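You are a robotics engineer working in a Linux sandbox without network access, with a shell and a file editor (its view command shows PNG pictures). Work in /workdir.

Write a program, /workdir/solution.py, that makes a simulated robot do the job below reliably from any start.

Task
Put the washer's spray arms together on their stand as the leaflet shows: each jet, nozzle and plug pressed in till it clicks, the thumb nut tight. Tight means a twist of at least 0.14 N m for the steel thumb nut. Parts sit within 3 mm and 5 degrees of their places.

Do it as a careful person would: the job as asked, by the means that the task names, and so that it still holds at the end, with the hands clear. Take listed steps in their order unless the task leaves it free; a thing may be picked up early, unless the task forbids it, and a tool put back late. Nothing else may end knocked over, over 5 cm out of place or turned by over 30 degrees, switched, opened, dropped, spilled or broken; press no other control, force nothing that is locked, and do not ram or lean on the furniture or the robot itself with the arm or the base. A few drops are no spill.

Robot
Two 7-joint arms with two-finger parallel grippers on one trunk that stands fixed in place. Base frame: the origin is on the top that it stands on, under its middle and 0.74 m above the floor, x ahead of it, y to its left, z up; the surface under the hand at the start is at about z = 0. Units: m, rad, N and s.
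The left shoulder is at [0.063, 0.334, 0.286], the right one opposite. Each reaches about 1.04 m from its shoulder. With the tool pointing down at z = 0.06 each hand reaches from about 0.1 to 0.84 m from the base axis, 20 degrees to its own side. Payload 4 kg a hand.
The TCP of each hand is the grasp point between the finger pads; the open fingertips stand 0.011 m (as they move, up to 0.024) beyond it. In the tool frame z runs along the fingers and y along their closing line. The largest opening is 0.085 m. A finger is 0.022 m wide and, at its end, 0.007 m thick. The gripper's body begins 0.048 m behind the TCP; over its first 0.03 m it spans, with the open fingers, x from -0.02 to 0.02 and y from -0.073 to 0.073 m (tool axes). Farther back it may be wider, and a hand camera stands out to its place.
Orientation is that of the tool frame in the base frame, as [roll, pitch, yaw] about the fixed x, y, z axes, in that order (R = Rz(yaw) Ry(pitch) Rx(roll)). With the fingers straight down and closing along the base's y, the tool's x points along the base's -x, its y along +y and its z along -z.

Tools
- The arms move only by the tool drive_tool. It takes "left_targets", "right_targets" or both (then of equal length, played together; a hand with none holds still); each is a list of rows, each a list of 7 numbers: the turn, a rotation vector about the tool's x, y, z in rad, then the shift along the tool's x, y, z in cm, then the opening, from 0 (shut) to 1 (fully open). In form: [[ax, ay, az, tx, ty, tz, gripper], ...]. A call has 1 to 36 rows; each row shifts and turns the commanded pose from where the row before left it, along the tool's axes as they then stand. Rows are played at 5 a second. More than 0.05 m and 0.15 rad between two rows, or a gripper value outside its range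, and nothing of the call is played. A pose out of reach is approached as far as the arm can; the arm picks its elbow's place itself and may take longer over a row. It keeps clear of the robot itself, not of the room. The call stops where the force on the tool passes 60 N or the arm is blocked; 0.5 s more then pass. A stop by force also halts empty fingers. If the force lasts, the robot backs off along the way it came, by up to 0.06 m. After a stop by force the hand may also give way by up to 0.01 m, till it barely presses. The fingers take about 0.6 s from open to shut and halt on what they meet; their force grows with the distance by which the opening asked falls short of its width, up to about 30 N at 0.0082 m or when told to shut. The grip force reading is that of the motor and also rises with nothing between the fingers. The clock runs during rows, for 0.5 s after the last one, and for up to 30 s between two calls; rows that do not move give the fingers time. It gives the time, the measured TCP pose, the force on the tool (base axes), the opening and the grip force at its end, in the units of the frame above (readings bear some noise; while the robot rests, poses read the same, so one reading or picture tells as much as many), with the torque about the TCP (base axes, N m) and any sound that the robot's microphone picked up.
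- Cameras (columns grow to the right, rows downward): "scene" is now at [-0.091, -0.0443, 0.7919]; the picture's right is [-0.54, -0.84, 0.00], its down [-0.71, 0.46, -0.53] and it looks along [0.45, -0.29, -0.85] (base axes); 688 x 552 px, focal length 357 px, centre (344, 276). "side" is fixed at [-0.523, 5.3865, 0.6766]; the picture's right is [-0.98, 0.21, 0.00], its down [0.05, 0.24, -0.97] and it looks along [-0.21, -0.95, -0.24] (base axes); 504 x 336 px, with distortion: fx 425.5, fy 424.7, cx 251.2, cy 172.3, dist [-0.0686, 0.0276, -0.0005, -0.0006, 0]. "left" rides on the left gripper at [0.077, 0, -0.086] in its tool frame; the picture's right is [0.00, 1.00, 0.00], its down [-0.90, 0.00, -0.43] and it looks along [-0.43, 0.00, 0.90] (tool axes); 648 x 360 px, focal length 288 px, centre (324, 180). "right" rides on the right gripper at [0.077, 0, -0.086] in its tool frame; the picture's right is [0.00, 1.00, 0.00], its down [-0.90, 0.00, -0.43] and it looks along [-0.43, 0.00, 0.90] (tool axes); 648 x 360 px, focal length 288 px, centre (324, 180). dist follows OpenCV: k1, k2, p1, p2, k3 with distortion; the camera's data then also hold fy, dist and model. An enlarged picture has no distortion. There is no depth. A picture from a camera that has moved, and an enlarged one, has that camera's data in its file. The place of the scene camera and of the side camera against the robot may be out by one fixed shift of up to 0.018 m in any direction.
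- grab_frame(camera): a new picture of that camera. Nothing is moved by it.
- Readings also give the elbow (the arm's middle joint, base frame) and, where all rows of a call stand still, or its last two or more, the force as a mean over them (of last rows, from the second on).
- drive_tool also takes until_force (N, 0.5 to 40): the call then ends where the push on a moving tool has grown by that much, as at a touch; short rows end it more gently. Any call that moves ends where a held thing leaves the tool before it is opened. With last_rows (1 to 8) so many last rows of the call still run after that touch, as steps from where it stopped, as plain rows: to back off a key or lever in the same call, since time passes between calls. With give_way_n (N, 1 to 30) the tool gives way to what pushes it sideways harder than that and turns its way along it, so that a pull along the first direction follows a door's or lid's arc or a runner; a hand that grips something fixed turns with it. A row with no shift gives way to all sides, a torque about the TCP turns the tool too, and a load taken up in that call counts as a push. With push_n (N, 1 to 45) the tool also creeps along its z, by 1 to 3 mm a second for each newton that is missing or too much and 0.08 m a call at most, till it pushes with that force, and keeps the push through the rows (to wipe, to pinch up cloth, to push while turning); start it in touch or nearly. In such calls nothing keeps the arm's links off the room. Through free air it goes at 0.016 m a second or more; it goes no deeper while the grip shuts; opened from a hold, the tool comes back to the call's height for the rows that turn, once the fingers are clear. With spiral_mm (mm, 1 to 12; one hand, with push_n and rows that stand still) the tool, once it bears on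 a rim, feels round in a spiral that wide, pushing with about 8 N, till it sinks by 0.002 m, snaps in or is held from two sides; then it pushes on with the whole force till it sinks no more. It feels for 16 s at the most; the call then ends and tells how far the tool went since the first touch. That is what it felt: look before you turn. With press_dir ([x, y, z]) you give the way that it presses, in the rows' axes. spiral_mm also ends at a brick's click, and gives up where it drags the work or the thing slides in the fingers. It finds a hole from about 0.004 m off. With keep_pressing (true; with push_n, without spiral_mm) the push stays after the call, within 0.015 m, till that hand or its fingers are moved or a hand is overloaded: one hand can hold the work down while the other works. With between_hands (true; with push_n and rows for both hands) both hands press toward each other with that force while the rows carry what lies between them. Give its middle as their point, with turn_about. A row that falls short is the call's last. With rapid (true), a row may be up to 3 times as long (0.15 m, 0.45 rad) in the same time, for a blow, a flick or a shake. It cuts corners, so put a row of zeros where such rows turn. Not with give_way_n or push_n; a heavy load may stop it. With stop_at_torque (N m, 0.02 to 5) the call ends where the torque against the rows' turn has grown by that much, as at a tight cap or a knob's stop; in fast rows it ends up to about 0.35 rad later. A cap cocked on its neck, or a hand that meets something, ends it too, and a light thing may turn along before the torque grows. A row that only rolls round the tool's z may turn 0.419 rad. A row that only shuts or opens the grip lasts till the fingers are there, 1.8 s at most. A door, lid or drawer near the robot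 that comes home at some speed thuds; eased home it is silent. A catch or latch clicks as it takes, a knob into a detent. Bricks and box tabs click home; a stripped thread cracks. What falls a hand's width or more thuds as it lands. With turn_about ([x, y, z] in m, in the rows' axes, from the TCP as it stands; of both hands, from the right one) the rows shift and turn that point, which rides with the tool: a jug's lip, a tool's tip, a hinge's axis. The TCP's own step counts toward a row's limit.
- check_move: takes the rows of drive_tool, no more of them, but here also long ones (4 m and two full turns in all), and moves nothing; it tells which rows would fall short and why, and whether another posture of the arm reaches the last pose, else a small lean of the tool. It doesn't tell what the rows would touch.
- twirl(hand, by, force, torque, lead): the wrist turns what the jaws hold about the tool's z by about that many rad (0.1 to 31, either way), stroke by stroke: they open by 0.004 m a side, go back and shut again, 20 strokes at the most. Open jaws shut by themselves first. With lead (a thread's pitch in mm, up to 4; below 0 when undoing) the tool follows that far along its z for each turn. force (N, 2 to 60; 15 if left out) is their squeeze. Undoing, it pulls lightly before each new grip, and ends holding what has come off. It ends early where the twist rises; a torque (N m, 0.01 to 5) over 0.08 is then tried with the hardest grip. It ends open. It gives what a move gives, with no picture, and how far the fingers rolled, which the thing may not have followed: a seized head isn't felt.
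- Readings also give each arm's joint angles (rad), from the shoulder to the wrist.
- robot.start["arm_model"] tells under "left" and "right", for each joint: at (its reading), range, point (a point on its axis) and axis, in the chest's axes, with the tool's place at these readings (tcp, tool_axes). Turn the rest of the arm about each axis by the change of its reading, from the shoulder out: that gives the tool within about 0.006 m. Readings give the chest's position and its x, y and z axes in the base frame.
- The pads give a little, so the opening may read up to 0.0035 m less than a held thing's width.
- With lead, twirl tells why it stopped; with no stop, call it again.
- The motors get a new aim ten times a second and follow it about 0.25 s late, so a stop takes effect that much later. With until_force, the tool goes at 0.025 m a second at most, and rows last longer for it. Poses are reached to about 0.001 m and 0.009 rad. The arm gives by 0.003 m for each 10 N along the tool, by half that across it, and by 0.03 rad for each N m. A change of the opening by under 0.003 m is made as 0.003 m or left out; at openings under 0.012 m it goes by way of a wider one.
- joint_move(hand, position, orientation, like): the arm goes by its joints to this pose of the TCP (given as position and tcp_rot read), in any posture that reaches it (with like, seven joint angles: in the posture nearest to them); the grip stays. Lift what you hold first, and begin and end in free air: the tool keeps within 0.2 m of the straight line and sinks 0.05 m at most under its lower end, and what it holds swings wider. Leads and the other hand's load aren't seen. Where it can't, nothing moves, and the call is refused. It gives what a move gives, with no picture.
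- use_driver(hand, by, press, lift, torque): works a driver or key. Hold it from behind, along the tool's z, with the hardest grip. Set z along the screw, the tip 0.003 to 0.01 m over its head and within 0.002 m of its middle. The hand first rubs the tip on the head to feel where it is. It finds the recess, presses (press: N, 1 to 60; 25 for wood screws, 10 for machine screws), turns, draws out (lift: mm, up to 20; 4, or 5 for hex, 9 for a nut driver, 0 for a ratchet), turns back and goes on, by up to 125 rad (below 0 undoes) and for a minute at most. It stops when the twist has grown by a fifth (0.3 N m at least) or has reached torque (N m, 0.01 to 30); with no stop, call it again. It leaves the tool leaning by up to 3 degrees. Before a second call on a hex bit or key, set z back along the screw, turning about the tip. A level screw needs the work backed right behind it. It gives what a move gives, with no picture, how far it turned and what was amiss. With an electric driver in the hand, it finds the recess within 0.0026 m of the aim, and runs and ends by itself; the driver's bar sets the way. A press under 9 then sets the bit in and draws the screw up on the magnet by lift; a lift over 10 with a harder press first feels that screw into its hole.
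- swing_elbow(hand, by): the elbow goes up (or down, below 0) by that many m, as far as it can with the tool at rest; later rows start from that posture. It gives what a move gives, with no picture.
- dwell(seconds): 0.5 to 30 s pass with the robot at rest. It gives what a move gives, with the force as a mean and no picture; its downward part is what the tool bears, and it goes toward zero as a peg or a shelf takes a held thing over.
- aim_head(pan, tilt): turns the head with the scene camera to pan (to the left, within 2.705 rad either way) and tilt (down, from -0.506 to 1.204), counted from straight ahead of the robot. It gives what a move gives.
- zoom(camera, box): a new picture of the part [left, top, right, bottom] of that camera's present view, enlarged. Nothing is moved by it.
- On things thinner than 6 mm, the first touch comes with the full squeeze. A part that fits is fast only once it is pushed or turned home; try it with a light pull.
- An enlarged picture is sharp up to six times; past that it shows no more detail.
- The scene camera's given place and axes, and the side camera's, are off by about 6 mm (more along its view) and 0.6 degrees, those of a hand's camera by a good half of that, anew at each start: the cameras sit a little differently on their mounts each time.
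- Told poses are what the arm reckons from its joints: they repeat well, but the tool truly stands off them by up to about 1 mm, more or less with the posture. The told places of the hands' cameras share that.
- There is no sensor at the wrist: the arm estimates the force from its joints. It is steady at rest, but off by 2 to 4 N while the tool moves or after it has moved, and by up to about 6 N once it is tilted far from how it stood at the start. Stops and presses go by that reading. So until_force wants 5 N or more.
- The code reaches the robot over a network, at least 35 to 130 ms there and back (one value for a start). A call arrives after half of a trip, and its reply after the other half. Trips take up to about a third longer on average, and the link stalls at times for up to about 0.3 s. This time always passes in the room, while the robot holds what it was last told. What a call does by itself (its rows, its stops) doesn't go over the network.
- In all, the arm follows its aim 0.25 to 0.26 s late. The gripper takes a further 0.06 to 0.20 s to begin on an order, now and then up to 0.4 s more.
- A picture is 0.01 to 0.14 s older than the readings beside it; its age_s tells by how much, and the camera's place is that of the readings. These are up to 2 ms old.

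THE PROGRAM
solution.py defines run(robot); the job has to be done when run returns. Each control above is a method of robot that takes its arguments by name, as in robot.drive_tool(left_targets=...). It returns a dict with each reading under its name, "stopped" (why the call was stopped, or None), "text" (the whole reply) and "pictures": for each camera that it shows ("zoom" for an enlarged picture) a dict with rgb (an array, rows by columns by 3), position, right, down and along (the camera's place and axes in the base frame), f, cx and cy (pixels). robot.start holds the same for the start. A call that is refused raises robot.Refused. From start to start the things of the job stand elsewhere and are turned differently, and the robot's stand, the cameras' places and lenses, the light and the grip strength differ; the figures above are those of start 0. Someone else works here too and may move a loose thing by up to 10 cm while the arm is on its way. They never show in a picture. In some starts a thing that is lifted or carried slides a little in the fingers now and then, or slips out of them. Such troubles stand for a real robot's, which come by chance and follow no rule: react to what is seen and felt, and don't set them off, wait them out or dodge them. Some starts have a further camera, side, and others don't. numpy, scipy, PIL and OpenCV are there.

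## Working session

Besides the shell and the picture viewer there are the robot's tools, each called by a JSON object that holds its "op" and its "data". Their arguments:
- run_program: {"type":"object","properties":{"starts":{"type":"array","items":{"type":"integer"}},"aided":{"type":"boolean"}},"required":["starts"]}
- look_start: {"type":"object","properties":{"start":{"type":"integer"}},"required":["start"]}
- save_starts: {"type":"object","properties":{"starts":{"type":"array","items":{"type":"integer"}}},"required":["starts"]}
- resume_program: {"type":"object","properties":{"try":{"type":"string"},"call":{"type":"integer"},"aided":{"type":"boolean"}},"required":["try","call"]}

Start 0 reads:
clock: 0.0
left_position: [0.4599, -0.008, 0.405]
left_tcp_rot: [-3.14, 0.0, -3.14]
left_force: [0.0, 0.0, 0.0]
left_torque: [0.0, 0.0, 0.0]
left_gripper_width: 0.0851
left_finger_force: 0.1
left_joint angles: [0.632, 0.548, -0.159, 0.808, 0.084, 1.791, 2.393]
left_elbow: [0.2391, 0.2061, 0.646]
right_position: [0.3844, -0.5354, 0.3167]
right_tcp_rot: [-3.141, 0.0, 3.141]
right_force: [0.0, 0.0, 0.0]
right_torque: [0.0, 0.0, 0.0]
right_gripper_width: 0.0851
right_finger_force: 0.0
right_joint angles: [-0.077, 0.199, 0.607, 1.635, -0.115, 1.344, -2.44]
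right_elbow: [0.1459, -0.3429, 0.698]
chest position: [-0.0, -0.0001, 0.2859]
chest axes: [[1.0, 0.0004, 0.0], [-0.0004, 1.0, 0.0], [0.0, 0.0, 1.0]]
head pan, tilt: [-0.571, 1.007]
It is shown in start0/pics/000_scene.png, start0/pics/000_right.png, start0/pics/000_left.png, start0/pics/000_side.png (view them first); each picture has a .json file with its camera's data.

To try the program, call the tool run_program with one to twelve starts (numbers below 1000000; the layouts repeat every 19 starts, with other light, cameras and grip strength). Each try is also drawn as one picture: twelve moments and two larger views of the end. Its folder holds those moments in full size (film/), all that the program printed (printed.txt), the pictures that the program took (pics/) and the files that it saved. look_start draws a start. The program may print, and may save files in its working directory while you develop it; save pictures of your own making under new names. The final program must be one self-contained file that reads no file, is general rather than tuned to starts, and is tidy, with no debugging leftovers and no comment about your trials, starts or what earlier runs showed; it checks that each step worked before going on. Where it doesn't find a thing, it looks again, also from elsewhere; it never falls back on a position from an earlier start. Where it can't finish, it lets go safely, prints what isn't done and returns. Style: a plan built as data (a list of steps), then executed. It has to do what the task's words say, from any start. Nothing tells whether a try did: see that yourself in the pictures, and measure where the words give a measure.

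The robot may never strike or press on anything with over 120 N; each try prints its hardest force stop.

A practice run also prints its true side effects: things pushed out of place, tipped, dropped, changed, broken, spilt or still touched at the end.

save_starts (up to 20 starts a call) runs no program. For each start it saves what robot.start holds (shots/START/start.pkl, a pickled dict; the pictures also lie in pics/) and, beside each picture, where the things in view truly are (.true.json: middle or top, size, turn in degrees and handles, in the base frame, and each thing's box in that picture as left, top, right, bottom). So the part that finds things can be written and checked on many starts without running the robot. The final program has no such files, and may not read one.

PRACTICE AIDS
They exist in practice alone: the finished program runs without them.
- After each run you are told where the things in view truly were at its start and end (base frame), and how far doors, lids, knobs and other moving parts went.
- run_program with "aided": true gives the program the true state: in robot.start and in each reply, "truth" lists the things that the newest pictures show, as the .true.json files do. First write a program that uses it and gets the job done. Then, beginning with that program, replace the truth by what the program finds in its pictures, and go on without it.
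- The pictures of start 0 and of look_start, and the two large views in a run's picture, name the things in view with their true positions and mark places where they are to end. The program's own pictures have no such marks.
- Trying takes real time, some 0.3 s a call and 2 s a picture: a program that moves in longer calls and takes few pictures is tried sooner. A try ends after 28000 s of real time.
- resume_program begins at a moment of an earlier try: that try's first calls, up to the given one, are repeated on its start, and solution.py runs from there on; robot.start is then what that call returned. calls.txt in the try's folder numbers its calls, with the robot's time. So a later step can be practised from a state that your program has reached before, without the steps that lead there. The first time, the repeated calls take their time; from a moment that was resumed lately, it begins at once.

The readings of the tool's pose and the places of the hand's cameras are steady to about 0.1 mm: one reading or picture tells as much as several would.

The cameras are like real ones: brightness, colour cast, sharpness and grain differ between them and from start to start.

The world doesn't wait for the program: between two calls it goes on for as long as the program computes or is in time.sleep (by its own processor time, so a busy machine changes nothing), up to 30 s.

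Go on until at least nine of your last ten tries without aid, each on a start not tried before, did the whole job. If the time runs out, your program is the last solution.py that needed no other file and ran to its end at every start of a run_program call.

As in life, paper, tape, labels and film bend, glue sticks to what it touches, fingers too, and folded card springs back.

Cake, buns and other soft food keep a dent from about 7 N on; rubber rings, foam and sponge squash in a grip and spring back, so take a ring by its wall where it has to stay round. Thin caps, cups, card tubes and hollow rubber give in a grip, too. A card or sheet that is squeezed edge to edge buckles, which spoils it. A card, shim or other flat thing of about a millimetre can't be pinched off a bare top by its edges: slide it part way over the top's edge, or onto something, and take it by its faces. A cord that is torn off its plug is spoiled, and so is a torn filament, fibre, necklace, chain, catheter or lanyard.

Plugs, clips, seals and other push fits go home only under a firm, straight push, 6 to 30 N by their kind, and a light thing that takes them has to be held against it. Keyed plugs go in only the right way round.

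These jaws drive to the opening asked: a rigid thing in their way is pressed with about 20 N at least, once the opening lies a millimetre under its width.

```bash
cd /workdir; ls -laR . | head -50; cat start0/pics/*.json; nproc; free -g
```

```text
.:
total 16
drwxr-xr-x  4 agent agent 4096 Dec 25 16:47 .
drwxr-xr-x 22 root  root  4096 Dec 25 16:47 ..
drwxr-xr-x  2 agent agent 4096 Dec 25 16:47 pics
drwxr-xr-x  3 agent agent 4096 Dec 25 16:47 start0

./pics:
total 8
drwxr-xr-x 2 agent agent 4096 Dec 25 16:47 .
drwxr-xr-x 4 agent agent 4096 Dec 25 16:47 ..

./start0:
total 12
drwxr-xr-x 3 agent agent 4096 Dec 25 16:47 .
drwxr-xr-x 4 agent agent 4096 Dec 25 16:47 ..
drwxr-xr-x 2 agent agent 4096 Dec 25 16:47 pics

./start0/pics:
total 1644
drwxr-xr-x 2 agent agent   4096 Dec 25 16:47 .
drwxr-xr-x 3 agent agent   4096 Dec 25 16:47 ..
-rw-r--r-- 1 agent agent    197 Jan  1  1970 000_left.json
-rw-r--r-- 1 agent agent 301570 Jan  1  1970 000_left.png
-rw-r--r-- 1 agent agent    195 Jan  1  1970 000_right.json
-rw-r--r-- 1 agent agent 356399 Jan  1  1970 000_right.png
-rw-r--r-- 1 agent agent    199 Jan  1  1970 000_scene.json
-rw-r--r-- 1 agent agent 678744 Jan  1  1970 000_scene.png
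-rw-r--r-- 1 agent agent    277 Jan  1  1970 000_side.json
-rw-r--r-- 1 agent agent 311317 Jan  1  1970 000_side.png
{"position": [0.3828, -0.0071, 0.4913], "right": [-0.0015, 1.0, -0.0005], "down": [0.9036, 0.0016, 0.4284], "along": [0.4284, 0.0002, -0.9036], "f": 288.4, "cx": 324.0, "cy": 180.0, "age_s": 0.043}{"position": [0.3089, -0.5357, 0.4021], "right": [-0.001, 1.0, 0.0003], "down": [0.9034, 0.0008, 0.4289], "along": [0.4289, 0.0008, -0.9034], "f": 288.4, "cx": 324.0, "cy": 180.0, "age_s": 0.049}{"position": [-0.091, -0.0443, 0.7919], "right": [-0.5399, -0.8418, 0.0], "down": [-0.7117, 0.4565, -0.534], "along": [0.4495, -0.2883, -0.8455], "f": 357.2, "cx": 344.0, "cy": 276.0, "age_s": 0.037}{"position": [-0.523, 5.3865, 0.6766], "right": [-0.9773, 0.2119, 0.0], "down": [0.0519, 0.2394, -0.9695], "along": [-0.2055, -0.9475, -0.245], "f": 425.5, "cx": 251.2, "cy": 172.3, "fy": 424.7, "dist": [-0.0686, 0.0276, -0.0005, -0.0006, 0], "model": "radial", "age_s": 0.125}2
               total        used        free      shared  buff/cache   available
Mem:               3           0           3           0           0           3
Swap:              0           0           0
```

View /workdir/start0/pics/000_scene.png

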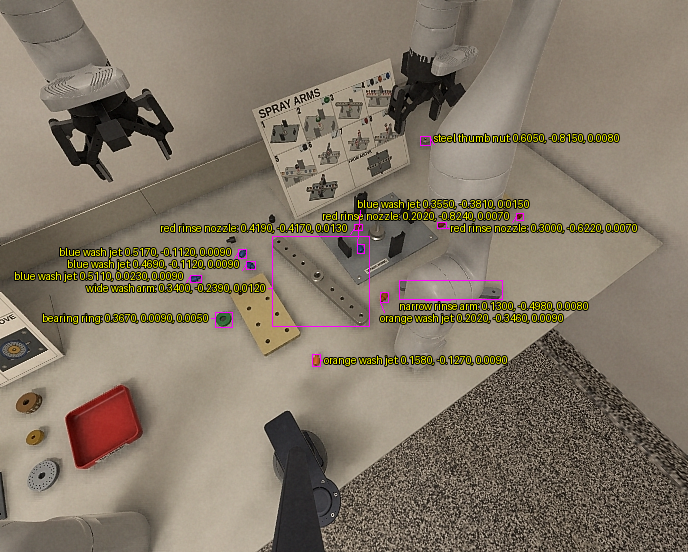

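View /workdir/start0/pics/000_right.png

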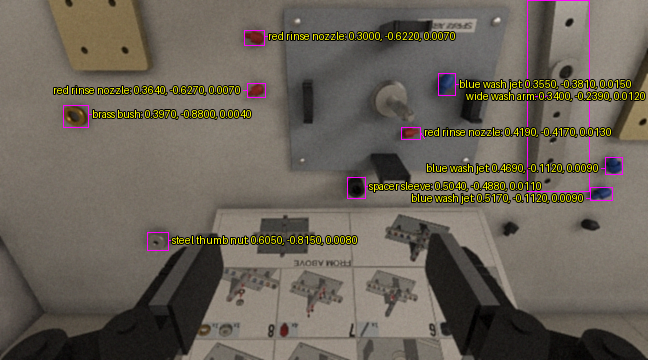

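View /workdir/start0/pics/000_left.png

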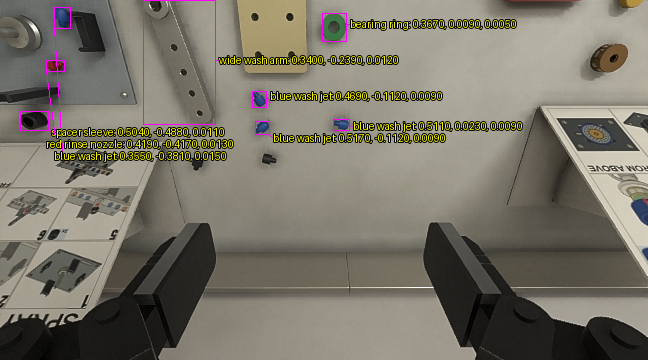

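View /workdir/start0/pics/000_side.png

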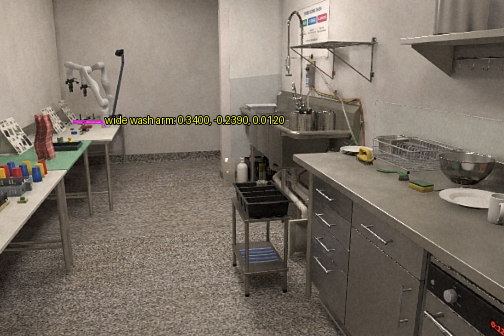

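{"op": "save_starts", "data": {"starts": [0,1,2,3,4,5,6,7,8,9,10,11,12,13,14,15,16,17,18]}}

```text
shots/0: start.pkl, pics/000_scene.true.json, pics/000_right.true.json, pics/000_left.true.json, pics/000_side.true.json
shots/1: start.pkl, pics/000_scene.true.json, pics/000_right.true.json, pics/000_left.true.json, pics/000_side.true.json
shots/2: start.pkl, pics/000_scene.true.json, pics/000_right.true.json, pics/000_left.true.json, pics/000_side.true.json
shots/3: start.pkl, pics/000_scene.true.json, pics/000_right.true.json, pics/000_left.true.json, pics/000_side.true.json
shots/4: start.pkl, pics/000_scene.true.json, pics/000_right.true.json, pics/000_left.true.json, pics/000_side.true.json
shots/5: start.pkl, pics/000_scene.true.json, pics/000_right.true.json, pics/000_left.true.json, pics/000_side.true.json
shots/6: start.pkl, pics/000_scene.true.json, pics/000_right.true.json, pics/000_left.true.json, pics/000_side.true.json
shots/7: start.pkl, pics/000_scene.true.json, pics/000_right.true.json, pics/000_left.true.json, pics/000_side.true.json
shots/8: start.pkl, pics/000_scene.true.json, pics/000_right.true.json, pics/000_left.true.json, pics/000_side.true.json
shots/9: start.pkl, pics/000_scene.true.json, pics/000_right.true.json, pics/000_left.true.json, pics/000_side.true.json
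shots/10: start.pkl, pics/000_scene.true.json, pics/000_right.true.json, pics/000_left.true.json, pics/000_side.true.json
shots/11: start.pkl, pics/000_scene.true.json, pics/000_right.true.json, pics/000_left.true.json, pics/000_side.true.json
shots/12: start.pkl, pics/000_scene.true.json, pics/000_right.true.json, pics/000_left.true.json, pics/000_side.true.json
shots/13: start.pkl, pics/000_scene.true.json, pics/000_right.true.json, pics/000_left.true.json, pics/000_side.true.json
shots/14: start.pkl, pics/000_scene.true.json, pics/000_right.true.json, pics/000_left.true.json, pics/000_side.true.json
shots/15: start.pkl, pics/000_scene.true.json, pics/000_right.true.json, pics/000_left.true.json, pics/000_side.true.json
shots/16: start.pkl, pics/000_scene.true.json, pics/000_right.true.json, pics/000_left.true.json, pics/000_side.true.json
shots/17: start.pkl, pics/000_scene.true.json, pics/000_right.true.json, pics/000_left.true.json, pics/000_side.true.json
shots/18: start.pkl, pics/000_scene.true.json, pics/000_right.true.json, pics/000_left.true.json, pics/000_side.true.json
```

```bash
cd /workdir; cat > solution.py <<'E'
from PIL import Image
def run(robot):
    print(robot.start.keys())
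    print(robot.start['text'])
    print(robot.start.get('truth'))
    print(robot.start['arm_model'])
    for i,b in enumerate([[240,50,430,225],[245,80,345,160],[320,55,420,135],[265,140,365,220],[330,120,430,200],[320,180,450,290]]):
        r=robot.zoom(camera='scene',box=b)
        print(r.keys(), r['text'])
        p=r['pictures']['zoom']
        print({k:v for k,v in p.items() if k!='rgb'},p['rgb'].shape)
        Image.fromarray(p['rgb']).save(f'z{i}.png')
E
```

```text
(no output)
```

{"op": "run_program", "data": {"starts": [0], "aided": true}}

```text
start 0: the program ran to its end; ended at 2 s after 6 calls; force stops 0; side effects: none; picture: runs/002_start0/film.png
truly, at the start (base frame, m): bearing ring middle [0.367, 0.009, 0.005], turned -168.0 degrees; wide wash arm middle [0.34, -0.239, 0.012], turned 12.0 degrees; spacer sleeve middle [0.504, -0.488, 0.011], turned 62.0 degrees; narrow rinse arm middle [0.13, -0.498, 0.008], turned 141.0 degrees; brass bush middle [0.397, -0.88, 0.004], turned -20.0 degrees; steel thumb nut middle [0.605, -0.815, 0.008], turned 159.0 degrees; red rinse nozzle middle [0.3, -0.622, 0.007], turned -102.0 degrees; red rinse nozzle middle [0.419, -0.417, 0.013], turned 101.0 degrees; red rinse nozzle middle [0.364, -0.627, 0.007], turned -66.0 degrees; red rinse nozzle middle [0.202, -0.824, 0.007], turned 100.0 degrees; blue wash jet middle [0.469, -0.112, 0.009], turned -151.0 degrees; blue wash jet middle [0.355, -0.381, 0.015], turned -18.0 degrees; blue wash jet middle [0.511, 0.023, 0.009], turned -102.0 degrees; blue wash jet middle [0.517, -0.112, 0.009], turned -55.0 degrees; orange wash jet middle [0.158, -0.127, 0.009], turned -36.0 degrees; orange wash jet middle [0.202, -0.346, 0.009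], turned 114.0 degrees
truly, at the end (base frame, m): bearing ring middle [0.367, 0.009, 0.005], turned -168.0 degrees; wide wash arm middle [0.34, -0.239, 0.012], turned 12.0 degrees; spacer sleeve middle [0.504, -0.488, 0.011], turned 62.0 degrees; narrow rinse arm middle [0.13, -0.498, 0.008], turned 141.0 degrees; brass bush middle [0.397, -0.88, 0.004], turned -20.0 degrees; steel thumb nut middle [0.605, -0.815, 0.008], turned 159.0 degrees; red rinse nozzle middle [0.3, -0.622, 0.007], turned -102.0 degrees; red rinse nozzle middle [0.419, -0.417, 0.013], turned 101.0 degrees; red rinse nozzle middle [0.364, -0.627, 0.007], turned -66.0 degrees; red rinse nozzle middle [0.202, -0.824, 0.007], turned 100.0 degrees; blue wash jet middle [0.469, -0.112, 0.009], turned -151.0 degrees; blue wash jet middle [0.355, -0.381, 0.015], turned -18.0 degrees; blue wash jet middle [0.511, 0.023, 0.009], turned -102.0 degrees; blue wash jet middle [0.517, -0.112, 0.009], turned -55.0 degrees; orange wash jet middle [0.158, -0.127, 0.009], turned -36.0 degrees; orange wash jet middle [0.202, -0.346, 0.009], turned 114.0 degrees
54, 0.031], 'tool_axes': [[-1.0, -0.0002, -0.0003], [-0.0002, 1.0, -0.0002], [0.0003, -0.0002, -1.0]]}}
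dict_keys(['stopped', 'text', '3.15 times; it has an f, cx and cy of its own', 'truth', 'pictures']) 3.15 times; it has an f, cx and cy of its own
{'position': array([-0.091 , -0.0443,  0.7919]), 'right': array([-0.5402, -0.8415,  0.    ]), 'down': array([-0.7115,  0.4567, -0.534 ]), 'along': array([ 0.4494, -0.2885, -0.8455]), 'f': 1126.7, 'cx': 372.4, 'cy': 712.9, 'age_s': 0.047} (552, 688, 3)
dict_keys(['stopped', 'text', '6.88 times; it has an f, cx and cy of its own', 'truth', 'pictures']) 6.88 times; it has an f, cx and cy of its own
{'position': array([-0.091 , -0.0443,  0.7919]), 'right': array([-0.5402, -0.8415,  0.    ]), 'down': array([-0.7115,  0.4567, -0.534 ]), 'along': array([ 0.4494, -0.2885, -0.8455]), 'f': 2457.5, 'cx': 681.1, 'cy': 1349.3, 'age_s': 0.038} (552, 688, 3)
dict_keys(['stopped', 'text', '6.88 times; it has an f, cx and cy of its own', 'truth', 'pictures']) 6.88 times; it has an f, cx and cy of its own
{'position': array([-0.091 , -0.0443,  0.7919]), 'right': array([-0.5402, -0.8415,  0.    ]), 'down': array([-0.7115,  0.4567, -0.534 ]), 'along': array([ 0.4494, -0.2885, -0.8455]), 'f': 2457.5, 'cx': 165.1, 'cy': 1521.3, 'age_s': 0.025} (552, 688, 3)
dict_keys(['stopped', 'text', '6.88 times; it has an f, cx and cy of its own', 'truth', 'pictures']) 6.88 times; it has an f, cx and cy of its own
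{'position': array([-0.091 , -0.0443,  0.7919]), 'right': array([-0.5402, -0.8415,  0.    ]), 'down': array([-0.7115,  0.4567, -0.534 ]), 'along': array([ 0.4494, -0.2885, -0.8455]), 'f': 2457.5, 'cx': 543.5, 'cy': 936.5, 'age_s': 0.053} (552, 688, 3)
dict_keys(['stopped', 'text', '6.88 times; it has an f, cx and cy of its own', 'truth', 'pictures']) 6.88 times; it has an f, cx and cy of its own
{'position': array([-0.091 , -0.0443,  0.7919]), 'right': array([-0.5402, -0.8415,  0.    ]), 'down': array([-0.7115,  0.4567, -0.534 ]), 'along': array([ 0.4494, -0.2885, -0.8455]), 'f': 2457.5, 'cx': 96.3, 'cy': 1074.1, 'age_s': 0.034} (552, 688, 3)
dict_keys(['stopped', 'text', '5.02 times; it has an f, cx and cy of its own', 'truth', 'pictures']) 5.02 times; it has an f, cx and cy of its own
{'position': array([-0.091 , -0.0443,  0.7919]), 'right': array([-0.5402, -0.8415,  0.    ]), 'down': array([-0.7115,  0.4567, -0.534 ]), 'along': array([ 0.4494, -0.2885, -0.8455]), 'f': 1792.5, 'cx': 138.3, 'cy': 481.7, 'age_s': 0.028} (552, 688, 3)
```

```bash
cd /workdir; ls -R runs | head -60; cat runs/002_start0/printed.txt | head -c 7000; echo; cat shots/0/pics/000_scene.true.json
```

```text
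runs:
002_start0

runs/002_start0:
calls.txt
film
film.png
pics
printed.txt
solution.py
z0.png
z1.png
z2.png
z3.png
z4.png
z5.png

runs/002_start0/film:
00_0s.png
01_0s.png
02_0s.png
03_0s.png
04_0s.png
05_0s.png
06_2s.png
07_2s.png
08_2s.png
09_2s.png
10_2s.png
11_2s.png

runs/002_start0/pics:
000_left.json
000_left.png
000_right.json
000_right.png
000_scene.json
000_scene.png
000_side.json
000_side.png
001_zoom.json
001_zoom.png
002_zoom.json
002_zoom.png
003_zoom.json
003_zoom.png
004_zoom.json
004_zoom.png
005_zoom.json
005_zoom.png
006_zoom.json
006_zoom.png
dict_keys(['stopped', 'text', 'clock', 'left_position', 'left_tcp_rot', 'left_force', 'left_torque', 'left_gripper_width', 'left_finger_force', 'left_joint angles', 'left_elbow', 'right_position', 'right_tcp_rot', 'right_force', 'right_torque', 'right_gripper_width', 'right_finger_force', 'right_joint angles', 'right_elbow', 'chest position', 'chest axes', 'head pan, tilt', 'truth', 'pictures', 'arm_model'])
clock: 0.0
left_position: [0.4599, -0.008, 0.405]
left_tcp_rot: [-3.14, 0.0, -3.14]
left_force: [0.0, 0.0, 0.0]
left_torque: [0.0, 0.0, 0.0]
left_gripper_width: 0.0851
left_finger_force: 0.1
left_joint angles: [0.632, 0.548, -0.159, 0.808, 0.084, 1.791, 2.393]
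left_elbow: [0.2391, 0.2061, 0.646]
right_position: [0.3844, -0.5354, 0.3167]
right_tcp_rot: [-3.141, 0.0, 3.141]
right_force: [0.0, 0.0, 0.0]
right_torque: [0.0, 0.0, 0.0]
right_gripper_width: 0.0851
right_finger_force: 0.0
right_joint angles: [-0.077, 0.199, 0.607, 1.635, -0.115, 1.344, -2.44]
right_elbow: [0.1459, -0.3429, 0.698]
chest position: [-0.0, -0.0001, 0.2859]
chest axes: [[1.0, 0.0004, 0.0], [-0.0004, 1.0, 0.0], [0.0, 0.0, 1.0]]
head pan, tilt: [-0.571, 1.007]
[{'name': 'bearing ring', 'centre': [0.367, 0.009, 0.005], 'size': [0.036, 0.036, 0.01], 'yaw': -168.0, 'tilt': 0, 'foot_top_z': [0.0, 0.01]}, {'name': 'wide wash arm', 'centre': [0.34, -0.239, 0.012], 'size': [0.34, 0.036, 0.024], 'yaw': 12.0, 'tilt': 0, 'foot_top_z': [0.0, 0.024]}, {'name': 'spacer sleeve', 'centre': [0.504, -0.488, 0.011], 'size': [0.026, 0.026, 0.022], 'yaw': 62.0, 'tilt': 0, 'foot_top_z': [0.0, 0.022]}, {'name': 'narrow rinse arm', 'centre': [0.13, -0.498, 0.008], 'size': [0.024, 0.25, 0.016], 'yaw': 141.0, 'tilt': 0, 'foot_top_z': [0.0, 0.016]}, {'name': 'brass bush', 'centre': [0.397, -0.88, 0.004], 'size': [0.028, 0.028, 0.008], 'yaw': -20.0, 'tilt': 0, 'foot_top_z': [0.0, 0.008]}, {'name': 'steel thumb nut', 'centre': [0.605, -0.815, 0.008], 'size': [0.03, 0.03, 0.015], 'yaw': 159.0, 'tilt': 0, 'foot_top_z': [0.0, 0.015]}, {'name': 'red rinse nozzle', 'centre': [0.3, -0.622, 0.007], 'size': [0.014, 0.014, 0.023], 'yaw': -102.0, 'tilt': 90, 'foot_top_z': [0.0, 0.014]}, {'name': 'red rinse nozzle', 'centre': [0.419, -0.417, 0.013], 'size': [0.014, 0.014, 0.023], 'yaw': 101.0, 'tilt': 90, 'foot_top_z': [0.006, 0.02]}, {'name': 'red rinse nozzle', 'centre': [0.364, -0.627, 0.007], 'size': [0.014, 0.014, 0.023], 'yaw': -66.0, 'tilt': 90, 'foot_top_z': [0.0, 0.014]}, {'name': 'red rinse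 nozzle', 'centre': [0.202, -0.824, 0.007], 'size': [0.014, 0.014, 0.023], 'yaw': 100.0, 'tilt': 90, 'foot_top_z': [0.0, 0.014]}, {'name': 'blue wash jet', 'centre': [0.469, -0.112, 0.009], 'size': [0.017, 0.017, 0.025], 'yaw': -151.0, 'tilt': 90, 'foot_top_z': [0.0, 0.017]}, {'name': 'blue wash jet', 'centre': [0.355, -0.381, 0.015], 'size': [0.017, 0.017, 0.025], 'yaw': -18.0, 'tilt': 90, 'foot_top_z': [0.006, 0.023]}, {'name': 'blue wash jet', 'centre': [0.511, 0.023, 0.009], 'size': [0.017, 0.017, 0.025], 'yaw': -102.0, 'tilt': 90, 'foot_top_z': [0.0, 0.017]}, {'name': 'blue wash jet', 'centre': [0.517, -0.112, 0.009], 'size': [0.017, 0.017, 0.025], 'yaw': -55.0, 'tilt': 90, 'foot_top_z': [0.0, 0.017]}, {'name': 'orange wash jet', 'centre': [0.158, -0.127, 0.009], 'size': [0.017, 0.017, 0.025], 'yaw': -36.0, 'tilt': 90, 'foot_top_z': [0.0, 0.017]}, {'name': 'orange wash jet', 'centre': [0.202, -0.346, 0.009], 'size': [0.017, 0.017, 0.025], 'yaw': 114.0, 'tilt': 90, 'foot_top_z': [0.0, 0.017]}]
{'left': {'at': [0.63111, 0.54751, -0.15795, 0.80844, 0.08308, 1.78984, 2.3925], 'range': [[-3.05433, 3.05433], [-2.19911, 2.19911], [-3.05433, 3.05433], [0.03491, 2.53073], [-3.05433, 3.05433], [-2.04204, 2.04204], [-3.05433, 3.05433]], 'point': [[0.06, 0.33, -0.1283], [0.0632, 0.3343, 0.0], [0.1554, 0.2749, 0.1797], [0.2394, 0.2057, 0.3598], [0.3841, 0.0628, 0.4057], [0.4598, -0.0077, 0.4288], [0.4596, -0.008, 0.2614]], 'axis': [[0.0, 0.0, -1.0], [0.59, 0.8074, 0.0], [0.4203, -0.3071, 0.8538], [0.6911, 0.7181, -0.0819], [0.7155, -0.6638, 0.2179], [0.6803, 0.733, -0.0009], [-0.0002, -0.001, -1.0]], 'slides': [False, False, False, False, False, False, False], 'tcp': [0.4596, -0.0081, 0.1193], 'tool_axes': [[-1.0, -0.0009, 0.0002], [-0.0009, 1.0, -0.001], [-0.0002, -0.001, -1.0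]]}, 'right': {'at': [-0.0761, 0.19827, 0.60772, 1.63537, -0.11572, 1.3439, -2.44067], 'range': [[-3.05433, 3.05433], [-2.19911, 2.19911], [-3.05433, 3.05433], [0.03491, 2.53073], [-3.05433, 3.05433], [-2.04204, 2.04204], [-3.05433, 3.05433]], 'point': [[0.06, -0.33, -0.1283], [0.0596, -0.3354, 0.0], [0.1004, -0.3449, 0.2063], [0.1457, -0.3431, 0.4118], [0.3049, -0.4691, 0.3643], [0.3839, -0.5355, 0.3405], [0.3841, -0.5354, 0.173]], 'axis': [[0.0, 0.0, 1.0], [0.076, 0.9971, 0.0], [-0.1964, 0.015, -0.9804], [0.6206, 0.776, -0.1125], [-0.7449, 0.6283, 0.2247], [0.6448, 0.7644, 0.0], [-0.0003, 0.0002, 1.0]], 'slides': [False, False, False, False, False, False, False], 'tcp': [0.3841, -0.5354, 0.031], 'tool_axes': [[-1.0, -0.0002, -0.0003], [-0.0002, 1.0, -0.0002], [0.0003, -0.0002, -1.0]]}}
dict_keys(['stopped', 'text', '3.15 times; it has an f, cx and cy of its own', 'truth', 'pictures']) 3.15 times; it has an f, cx and cy of its own
{'position': array([-0.091 , -0.0443,  0.7919]), 'right': array([-0.5402, -0.8415,  0.    ]), 'down': array([-0.7115,  0.4567, -0.534 ]), 'along': array([ 0.4494, -0.2885, -0.8455]), 'f': 1126.7, 'cx': 372.4, 'cy': 712.9, 'age_s': 0.047} (552, 688, 3)
dict_keys(['stopped', 'text', '6.88 times; it has an f, cx and cy of its own', 'truth', 'pictures']) 6.88 times; it has an f, cx and cy of its own
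{'position': array([-0.091 , -0.0443,  0.7919]), 'right': array([-0.5402, -0.8415,  0.    ]), 'down': array([-0.7115,  0.4567, -0.534 ]), 'along': array([ 0.4494, -0.2885, -0.8455]), 'f': 2457.5, 'cx': 681.1, 'cy': 1349.3, 'age_s': 0.038} (552, 688, 3)
dict_keys(['stopped', 'text', '6.88 times; it has an f, cx and cy of its own', 'truth', 'pictures']) 6.88 times; it has an f, cx and cy of its own
{'position': array([-0.091 , -0.0443,  0.7919]), 'right': array([-0.5402, -0.8415,  0.    ]), 'down': array([-0.7115,  0.4567, -0.534 ]), 'along': array([ 0.4494, -0.2885, -0.8455]), 'f': 2457.5, 'cx': 165.1, 'cy': 1521.3, 'age_s': 0.025} (552, 688, 3)
dict_keys(['stopped', 'text', '6.88 times; it has an f, cx and cy of its own', 'truth', 'pictures']) 6.88 times; it has an f, cx and cy of its own
{'position': array([-0.091 , -0.0443,  0.7919]), 'right': array([-0.5402, -0.8415,  0.    ]), 'down': array([-0.7115,  0.4567, -0.534 ]), 'along': array([ 0.4494, -0.2885, -0.8455]), 'f': 2457.5, 'cx': 543.5, 'cy': 936.5, 'age_s': 0.053} (552, 688, 3)
dict_keys(['stopped', 'text', '6.88 times; it has an f, cx and cy of its own', 'truth', 'pictures']) 6.88 times; it has an f, cx and cy of its own
{'position': array([-0.091 , -0.0443,  0.7919]), 'right': array([-0.5402, -0.8415,  0.    ]), 'down': array([-0.7115,  0.4567, -0.534 ]), 'along': array([ 0.4494, -0.2885, -0.845
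{"time_s": 0.0, "things": [{"name": "bearing ring", "centre": [0.367, 0.009, 0.005], "size": [0.036, 0.036, 0.01], "yaw": -168.0, "tilt": 0, "foot_top_z": [0.0, 0.01], "box": [215, 312, 232, 327]}, {"name": "wide wash arm", "centre": [0.34, -0.239, 0.012], "size": [0.34, 0.036, 0.024], "yaw": 12.0, "tilt": 0, "foot_top_z": [0.0, 0.024], "box": [272, 236, 369, 326]}, {"name": "spacer sleeve", "centre": [0.504, -0.488, 0.011], "size": [0.026, 0.026, 0.022], "yaw": 62.0, "tilt": 0, "foot_top_z": [0.0, 0.022]}, {"name": "narrow rinse arm", "centre": [0.13, -0.498, 0.008], "size": [0.024, 0.25, 0.016], "yaw": 141.0, "tilt": 0, "foot_top_z": [0.0, 0.016], "box": [399, 280, 502, 299]}, {"name": "brass bush", "centre": [0.397, -0.88, 0.004], "size": [0.028, 0.028, 0.008], "yaw": -20.0, "tilt": 0, "foot_top_z": [0.0, 0.008]}, {"name": "steel thumb nut", "centre": [0.605, -0.815, 0.008], "size": [0.03, 0.03, 0.015], "yaw": 159.0, "tilt": 0, "foot_top_z": [0.0, 0.015], "box": [420, 136, 430, 145]}, {"name": "red rinse nozzle", "centre": [0.3, -0.622, 0.007], "size": [0.014, 0.014, 0.023], "yaw": -102.0, "tilt": 90, "foot_top_z": [0.0, 0.014], "box": [437, 222, 446, 228]}, {"name": "red rinse nozzle", "centre": [0.419, -0.417, 0.013], "size": [0.014, 0.014, 0.023], "yaw": 101.0, "tilt": 90, "foot_top_z": [0.006, 0.02], "box": [354, 224, 362, 230]}, {"name": "red rinse nozzle", "centre": [0.364, -0.627, 0.007], "size": [0.014, 0.014, 0.023], "yaw": -66.0, "tilt": 90, "foot_top_z": [0.0, 0.014]}, {"name": "red rinse nozzle", "centre": [0.202, -0.824, 0.007], "size": [0.014, 0.014, 0.023], "yaw": 100.0, "tilt": 90, "foot_top_z": [0.0, 0.014], "box": [516, 213, 523, 220]}, {"name": "blue wash jet", "centre": [0.469, -0.112, 0.009], "size": [0.017, 0.017, 0.025], "yaw": -151.0, "tilt": 90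, "foot_top_z": [0.0, 0.017], "box": [246, 261, 255, 269]}, {"name": "blue wash jet", "centre": [0.355, -0.381, 0.015], "size": [0.017, 0.017, 0.025], "yaw": -18.0, "tilt": 90, "foot_top_z": [0.006, 0.023], "box": [357, 244, 364, 253]}, {"name": "blue wash jet", "centre": [0.511, 0.023, 0.009], "size": [0.017, 0.017, 0.025], "yaw": -102.0, "tilt": 90, "foot_top_z": [0.0, 0.017], "box": [190, 275, 201, 282]}, {"name": "blue wash jet", "centre": [0.517, -0.112, 0.009], "size": [0.017, 0.017, 0.025], "yaw": -55.0, "tilt": 90, "foot_top_z": [0.0, 0.017], "box": [238, 249, 246, 258]}, {"name": "orange wash jet", "centre": [0.158, -0.127, 0.009], "size": [0.017, 0.017, 0.025], "yaw": -36.0, "tilt": 90, "foot_top_z": [0.0, 0.017], "box": [312, 354, 320, 366]}, {"name": "orange wash jet", "centre": [0.202, -0.346, 0.009], "size": [0.017, 0.017, 0.025], "yaw": 114.0, "tilt": 90, "foot_top_z": [0.0, 0.017], "box": [380, 292, 388, 302]}]}
```

View /workdir/runs/002_start0/z0.png

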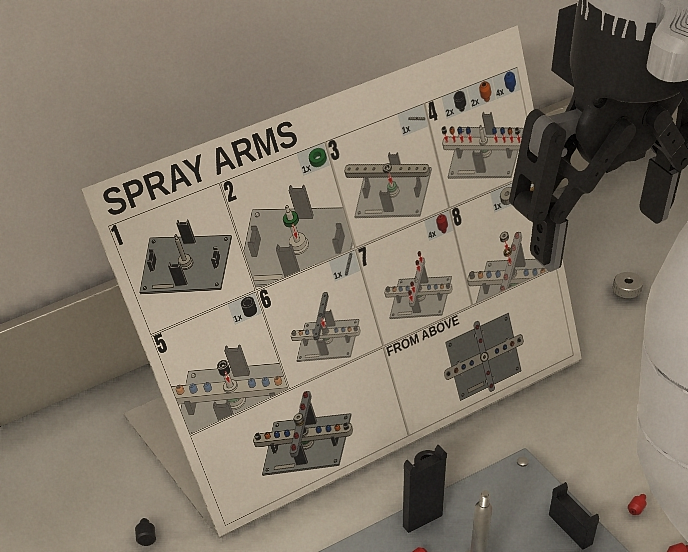

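View /workdir/runs/002_start0/z1.png

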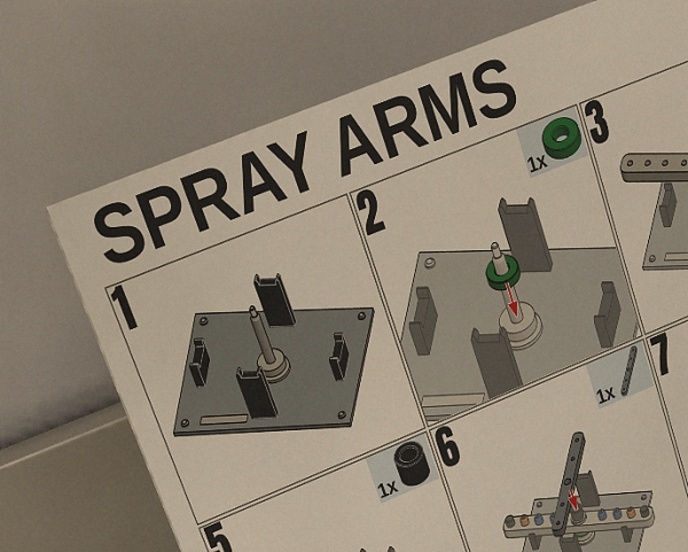

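View /workdir/runs/002_start0/z2.png

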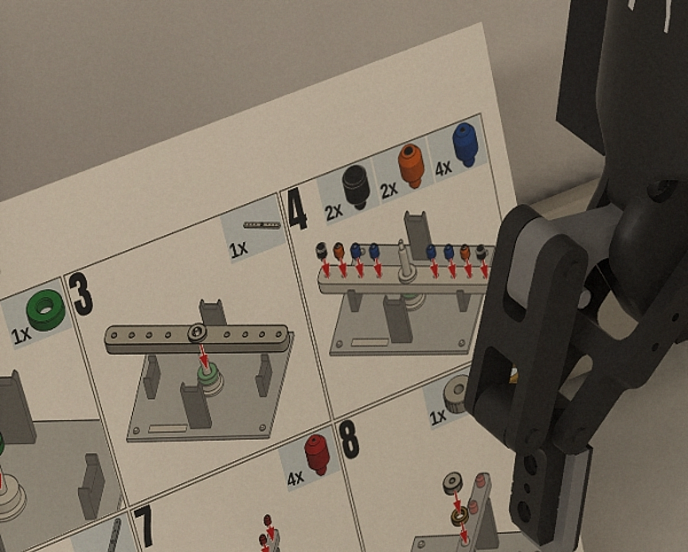

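View /workdir/runs/002_start0/z5.png

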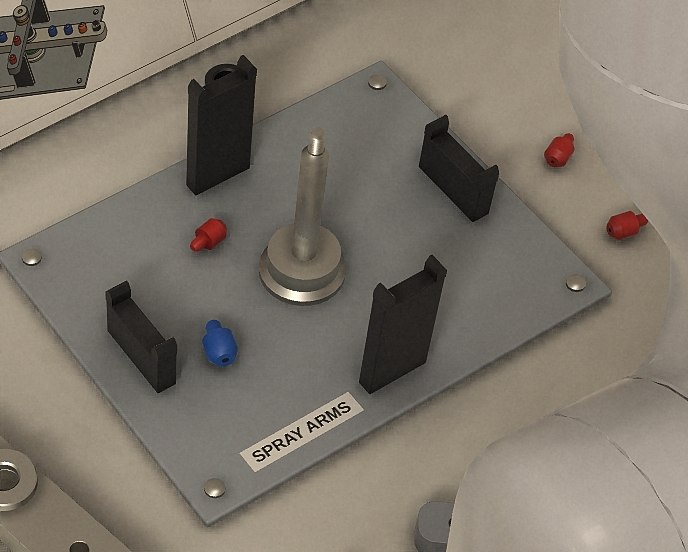

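View /workdir/runs/002_start0/film.png

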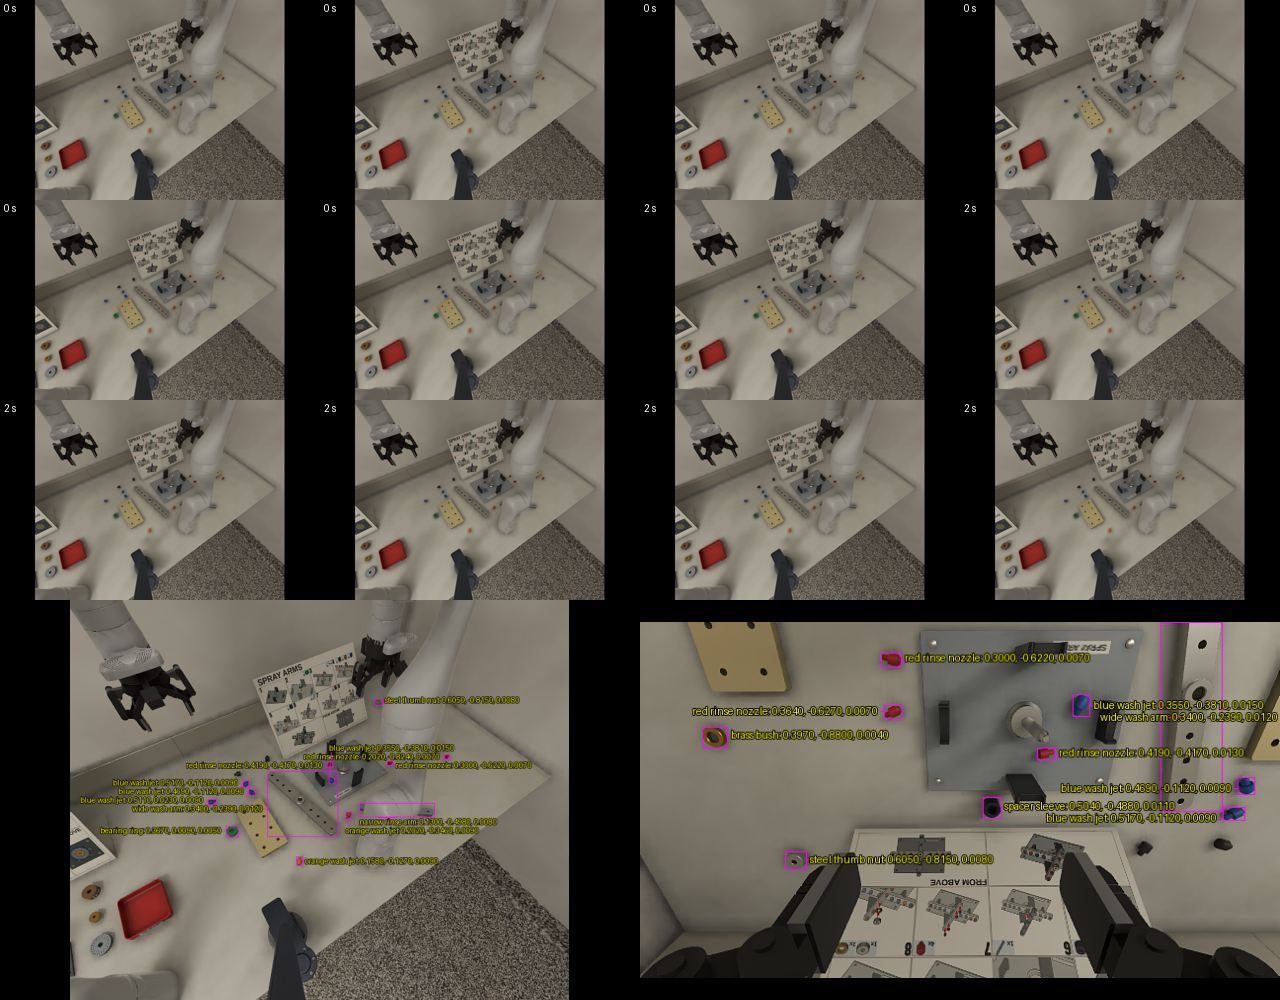

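```bash
cd /workdir; cat > dump.py <<'E'
import json,pickle,glob,numpy as np
from PIL import Image
for s in range(19):
    st=pickle.load(open(f'shots/{s}/start.pkl','rb'))
    print('== start',s,st['left_position'],st['right_position'],st['head pan, tilt'],list(st['pictures']), st['pictures']['scene']['position'], st['chest position'])
    T={}
    for f in glob.glob(f'shots/{s}/pics/*.true.json'):
        for t in json.load(open(f))['things']:
            T[(t['name'],tuple(t['centre']))]=t
    for k in sorted(T):
        t=T[k]; print('   ',t['name'][:12].ljust(12),t['centre'],t['yaw'],t['tilt'],t['size'] if s==1 else '')
    if s>=3: break
E
python3 dump.py; ls shots/1/pics; python3 -c "
from PIL import Image
for k in range(0,19,6):
    ims=[Image.open(f'shots/{s}/pics/000_scene.png') for s in range(k,min(19,k+6))]
    W=Image.new('RGB',(688*3,552*2))
    for i,m in enumerate(ims): W.paste(m,((i%3)*688,(i//3)*552))
    W.save(f'pics/m{k}.png')
"
```

```text
== start 0 [0.4599, -0.008, 0.405] [0.3844, -0.5354, 0.3167] [-0.571, 1.007] ['scene', 'right', 'left', 'side'] [-0.091  -0.0443  0.7919] [-0.0, -0.0001, 0.2859]
    bearing ring [0.367, 0.009, 0.005] -168.0 0 
    blue wash je [0.355, -0.381, 0.015] -18.0 90 
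    blue wash je [0.469, -0.112, 0.009] -151.0 90 
    blue wash je [0.511, 0.023, 0.009] -102.0 90 
    blue wash je [0.517, -0.112, 0.009] -55.0 90 
    brass bush   [0.397, -0.88, 0.004] -20.0 0 
    narrow rinse [0.13, -0.498, 0.008] 141.0 0 
    orange wash  [0.158, -0.127, 0.009] -36.0 90 
    orange wash  [0.202, -0.346, 0.009] 114.0 90 
    red rinse no [0.202, -0.824, 0.007] 100.0 90 
    red rinse no [0.3, -0.622, 0.007] -102.0 90 
    red rinse no [0.364, -0.627, 0.007] -66.0 90 
    red rinse no [0.419, -0.417, 0.013] 101.0 90 
    spacer sleev [0.504, -0.488, 0.011] 62.0 0 
    steel thumb  [0.605, -0.815, 0.008] 159.0 0 
    wide wash ar [0.34, -0.239, 0.012] 12.0 0 
== start 1 [0.5427, -0.0302, 0.3245] [0.4196, -0.4662, 0.3526] [-0.38, 1.112] ['scene', 'right', 'left', 'side'] [-0.0924 -0.027   0.7838] [-0.0, 0.0, 0.2858]
    bearing ring [0.514, 0.225, 0.005] 58.0 0 [0.036, 0.036, 0.01]
    black end pl [0.332, -0.135, 0.015] 13.0 90 [0.018, 0.018, 0.024]
    black end pl [0.445, 0.043, 0.009] 153.0 90 [0.018, 0.018, 0.024]
    blue wash je [0.082, 0.065, 0.009] -110.0 90 [0.017, 0.017, 0.025]
    blue wash je [0.187, 0.262, 0.009] -7.0 90 [0.017, 0.017, 0.025]
    blue wash je [0.434, 0.002, 0.008] 77.0 90 [0.017, 0.017, 0.025]
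    blue wash je [0.437, -0.166, 0.014] -134.0 90 [0.017, 0.017, 0.025]
    leaflet      [0.687, -0.182, 0.133] -90.0 0 [0.42, 0.193, 0.265]
    narrow rinse [0.462, -0.437, 0.008] 42.0 0 [0.024, 0.25, 0.016]
    nozzle board [0.289, -0.505, 0.007] -90.0 0 [0.096, 0.096, 0.014]
    orange wash  [0.035, 0.138, 0.009] 47.0 90 [0.017, 0.017, 0.025]
    orange wash  [0.525, -0.046, 0.009] 154.0 90 [0.017, 0.017, 0.025]
    red rinse no [0.583, -0.608, 0.007] -20.0 90 [0.014, 0.014, 0.023]
    spacer sleev [0.539, -0.237, 0.011] 83.0 0 [0.026, 0.026, 0.022]
    steel thumb  [0.516, -0.295, 0.008] -108.0 0 [0.03, 0.03, 0.015]
    wide wash ar [0.293, 0.109, 0.012] -3.0 0 [0.34, 0.036, 0.024]
== start 2 [0.3674, 0.0832, 0.3705] [0.4017, -0.2244, 0.3958] [-0.197, 1.079] ['scene', 'right', 'left', 'side'] [-0.0856 -0.0148  0.7862] [0.0001, -0.0001, 0.2859]
    bearing ring [0.506, -0.012, 0.005] 155.0 0 
    blue wash je [0.145, 0.043, 0.009] 172.0 90 
    blue wash je [0.211, -0.034, 0.009] -143.0 90 
    blue wash je [0.324, 0.356, 0.009] 90.0 90 
    blue wash je [0.359, -0.068, 0.015] -147.0 90 
    brass bush   [0.393, -0.509, 0.004] -68.0 0 
    narrow rinse [0.42, -0.366, 0.008] -91.0 0 
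    orange wash  [0.188, 0.167, 0.009] -143.0 90 
    orange wash  [0.439, 0.024, 0.009] 11.0 90 
    red rinse no [0.136, -0.217, 0.007] 174.0 90 
    red rinse no [0.265, -0.387, 0.007] 178.0 90 
    red rinse no [0.301, -0.322, 0.007] -54.0 90 
    red rinse no [0.527, -0.459, 0.007] -21.0 90 
    spacer sleev [0.163, -0.274, 0.011] 7.0 0 
    steel thumb  [0.466, -0.431, 0.008] 85.0 0 
    wide wash ar [0.393, 0.13, 0.012] -1.0 0 
== start 3 [0.4588, -0.0324, 0.3727] [0.3868, -0.4938, 0.2984] [-0.552, 1.119] ['scene', 'right', 'left', 'side'] [-0.0984 -0.0378  0.7833] [-0.0002, 0.0, 0.2857]
    bearing ring [0.37, -0.055, 0.005] -73.0 0 
    blue wash je [0.11, 0.167, 0.009] 44.0 90 
    blue wash je [0.27, -0.184, 0.015] 90.0 90 
    blue wash je [0.461, -0.099, 0.013] 91.0 180 
    blue wash je [0.482, 0.121, 0.009] 108.0 90 
    brass bush   [0.421, -0.487, 0.004] -92.0 0 
    narrow rinse [0.204, -0.457, 0.008] 84.0 0 
    orange wash  [0.103, -0.18, 0.009] 154.0 90 
    orange wash  [0.214, -0.195, 0.009] -112.0 90 
    red rinse no [0.374, -0.512, 0.007] 90.0 90 
    red rinse no [0.377, -0.607, 0.007] 8.0 90 
    red rinse no [0.514, -0.517, 0.007] 0.0 90 
    red rinse no [0.525, -0.629, 0.007] -129.0 90 
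    spacer sleev [0.286, -0.719, 0.011] 59.0 0 
    steel thumb  [0.437, -0.732, 0.008] 26.0 0 
    wide wash ar [0.361, 0.01, 0.012] -1.0 0 
000_left.json
000_left.png
000_left.true.json
000_right.json
000_right.png
000_right.true.json
000_scene.json
000_scene.png
000_scene.true.json
000_side.json
000_side.png
000_side.true.json
```

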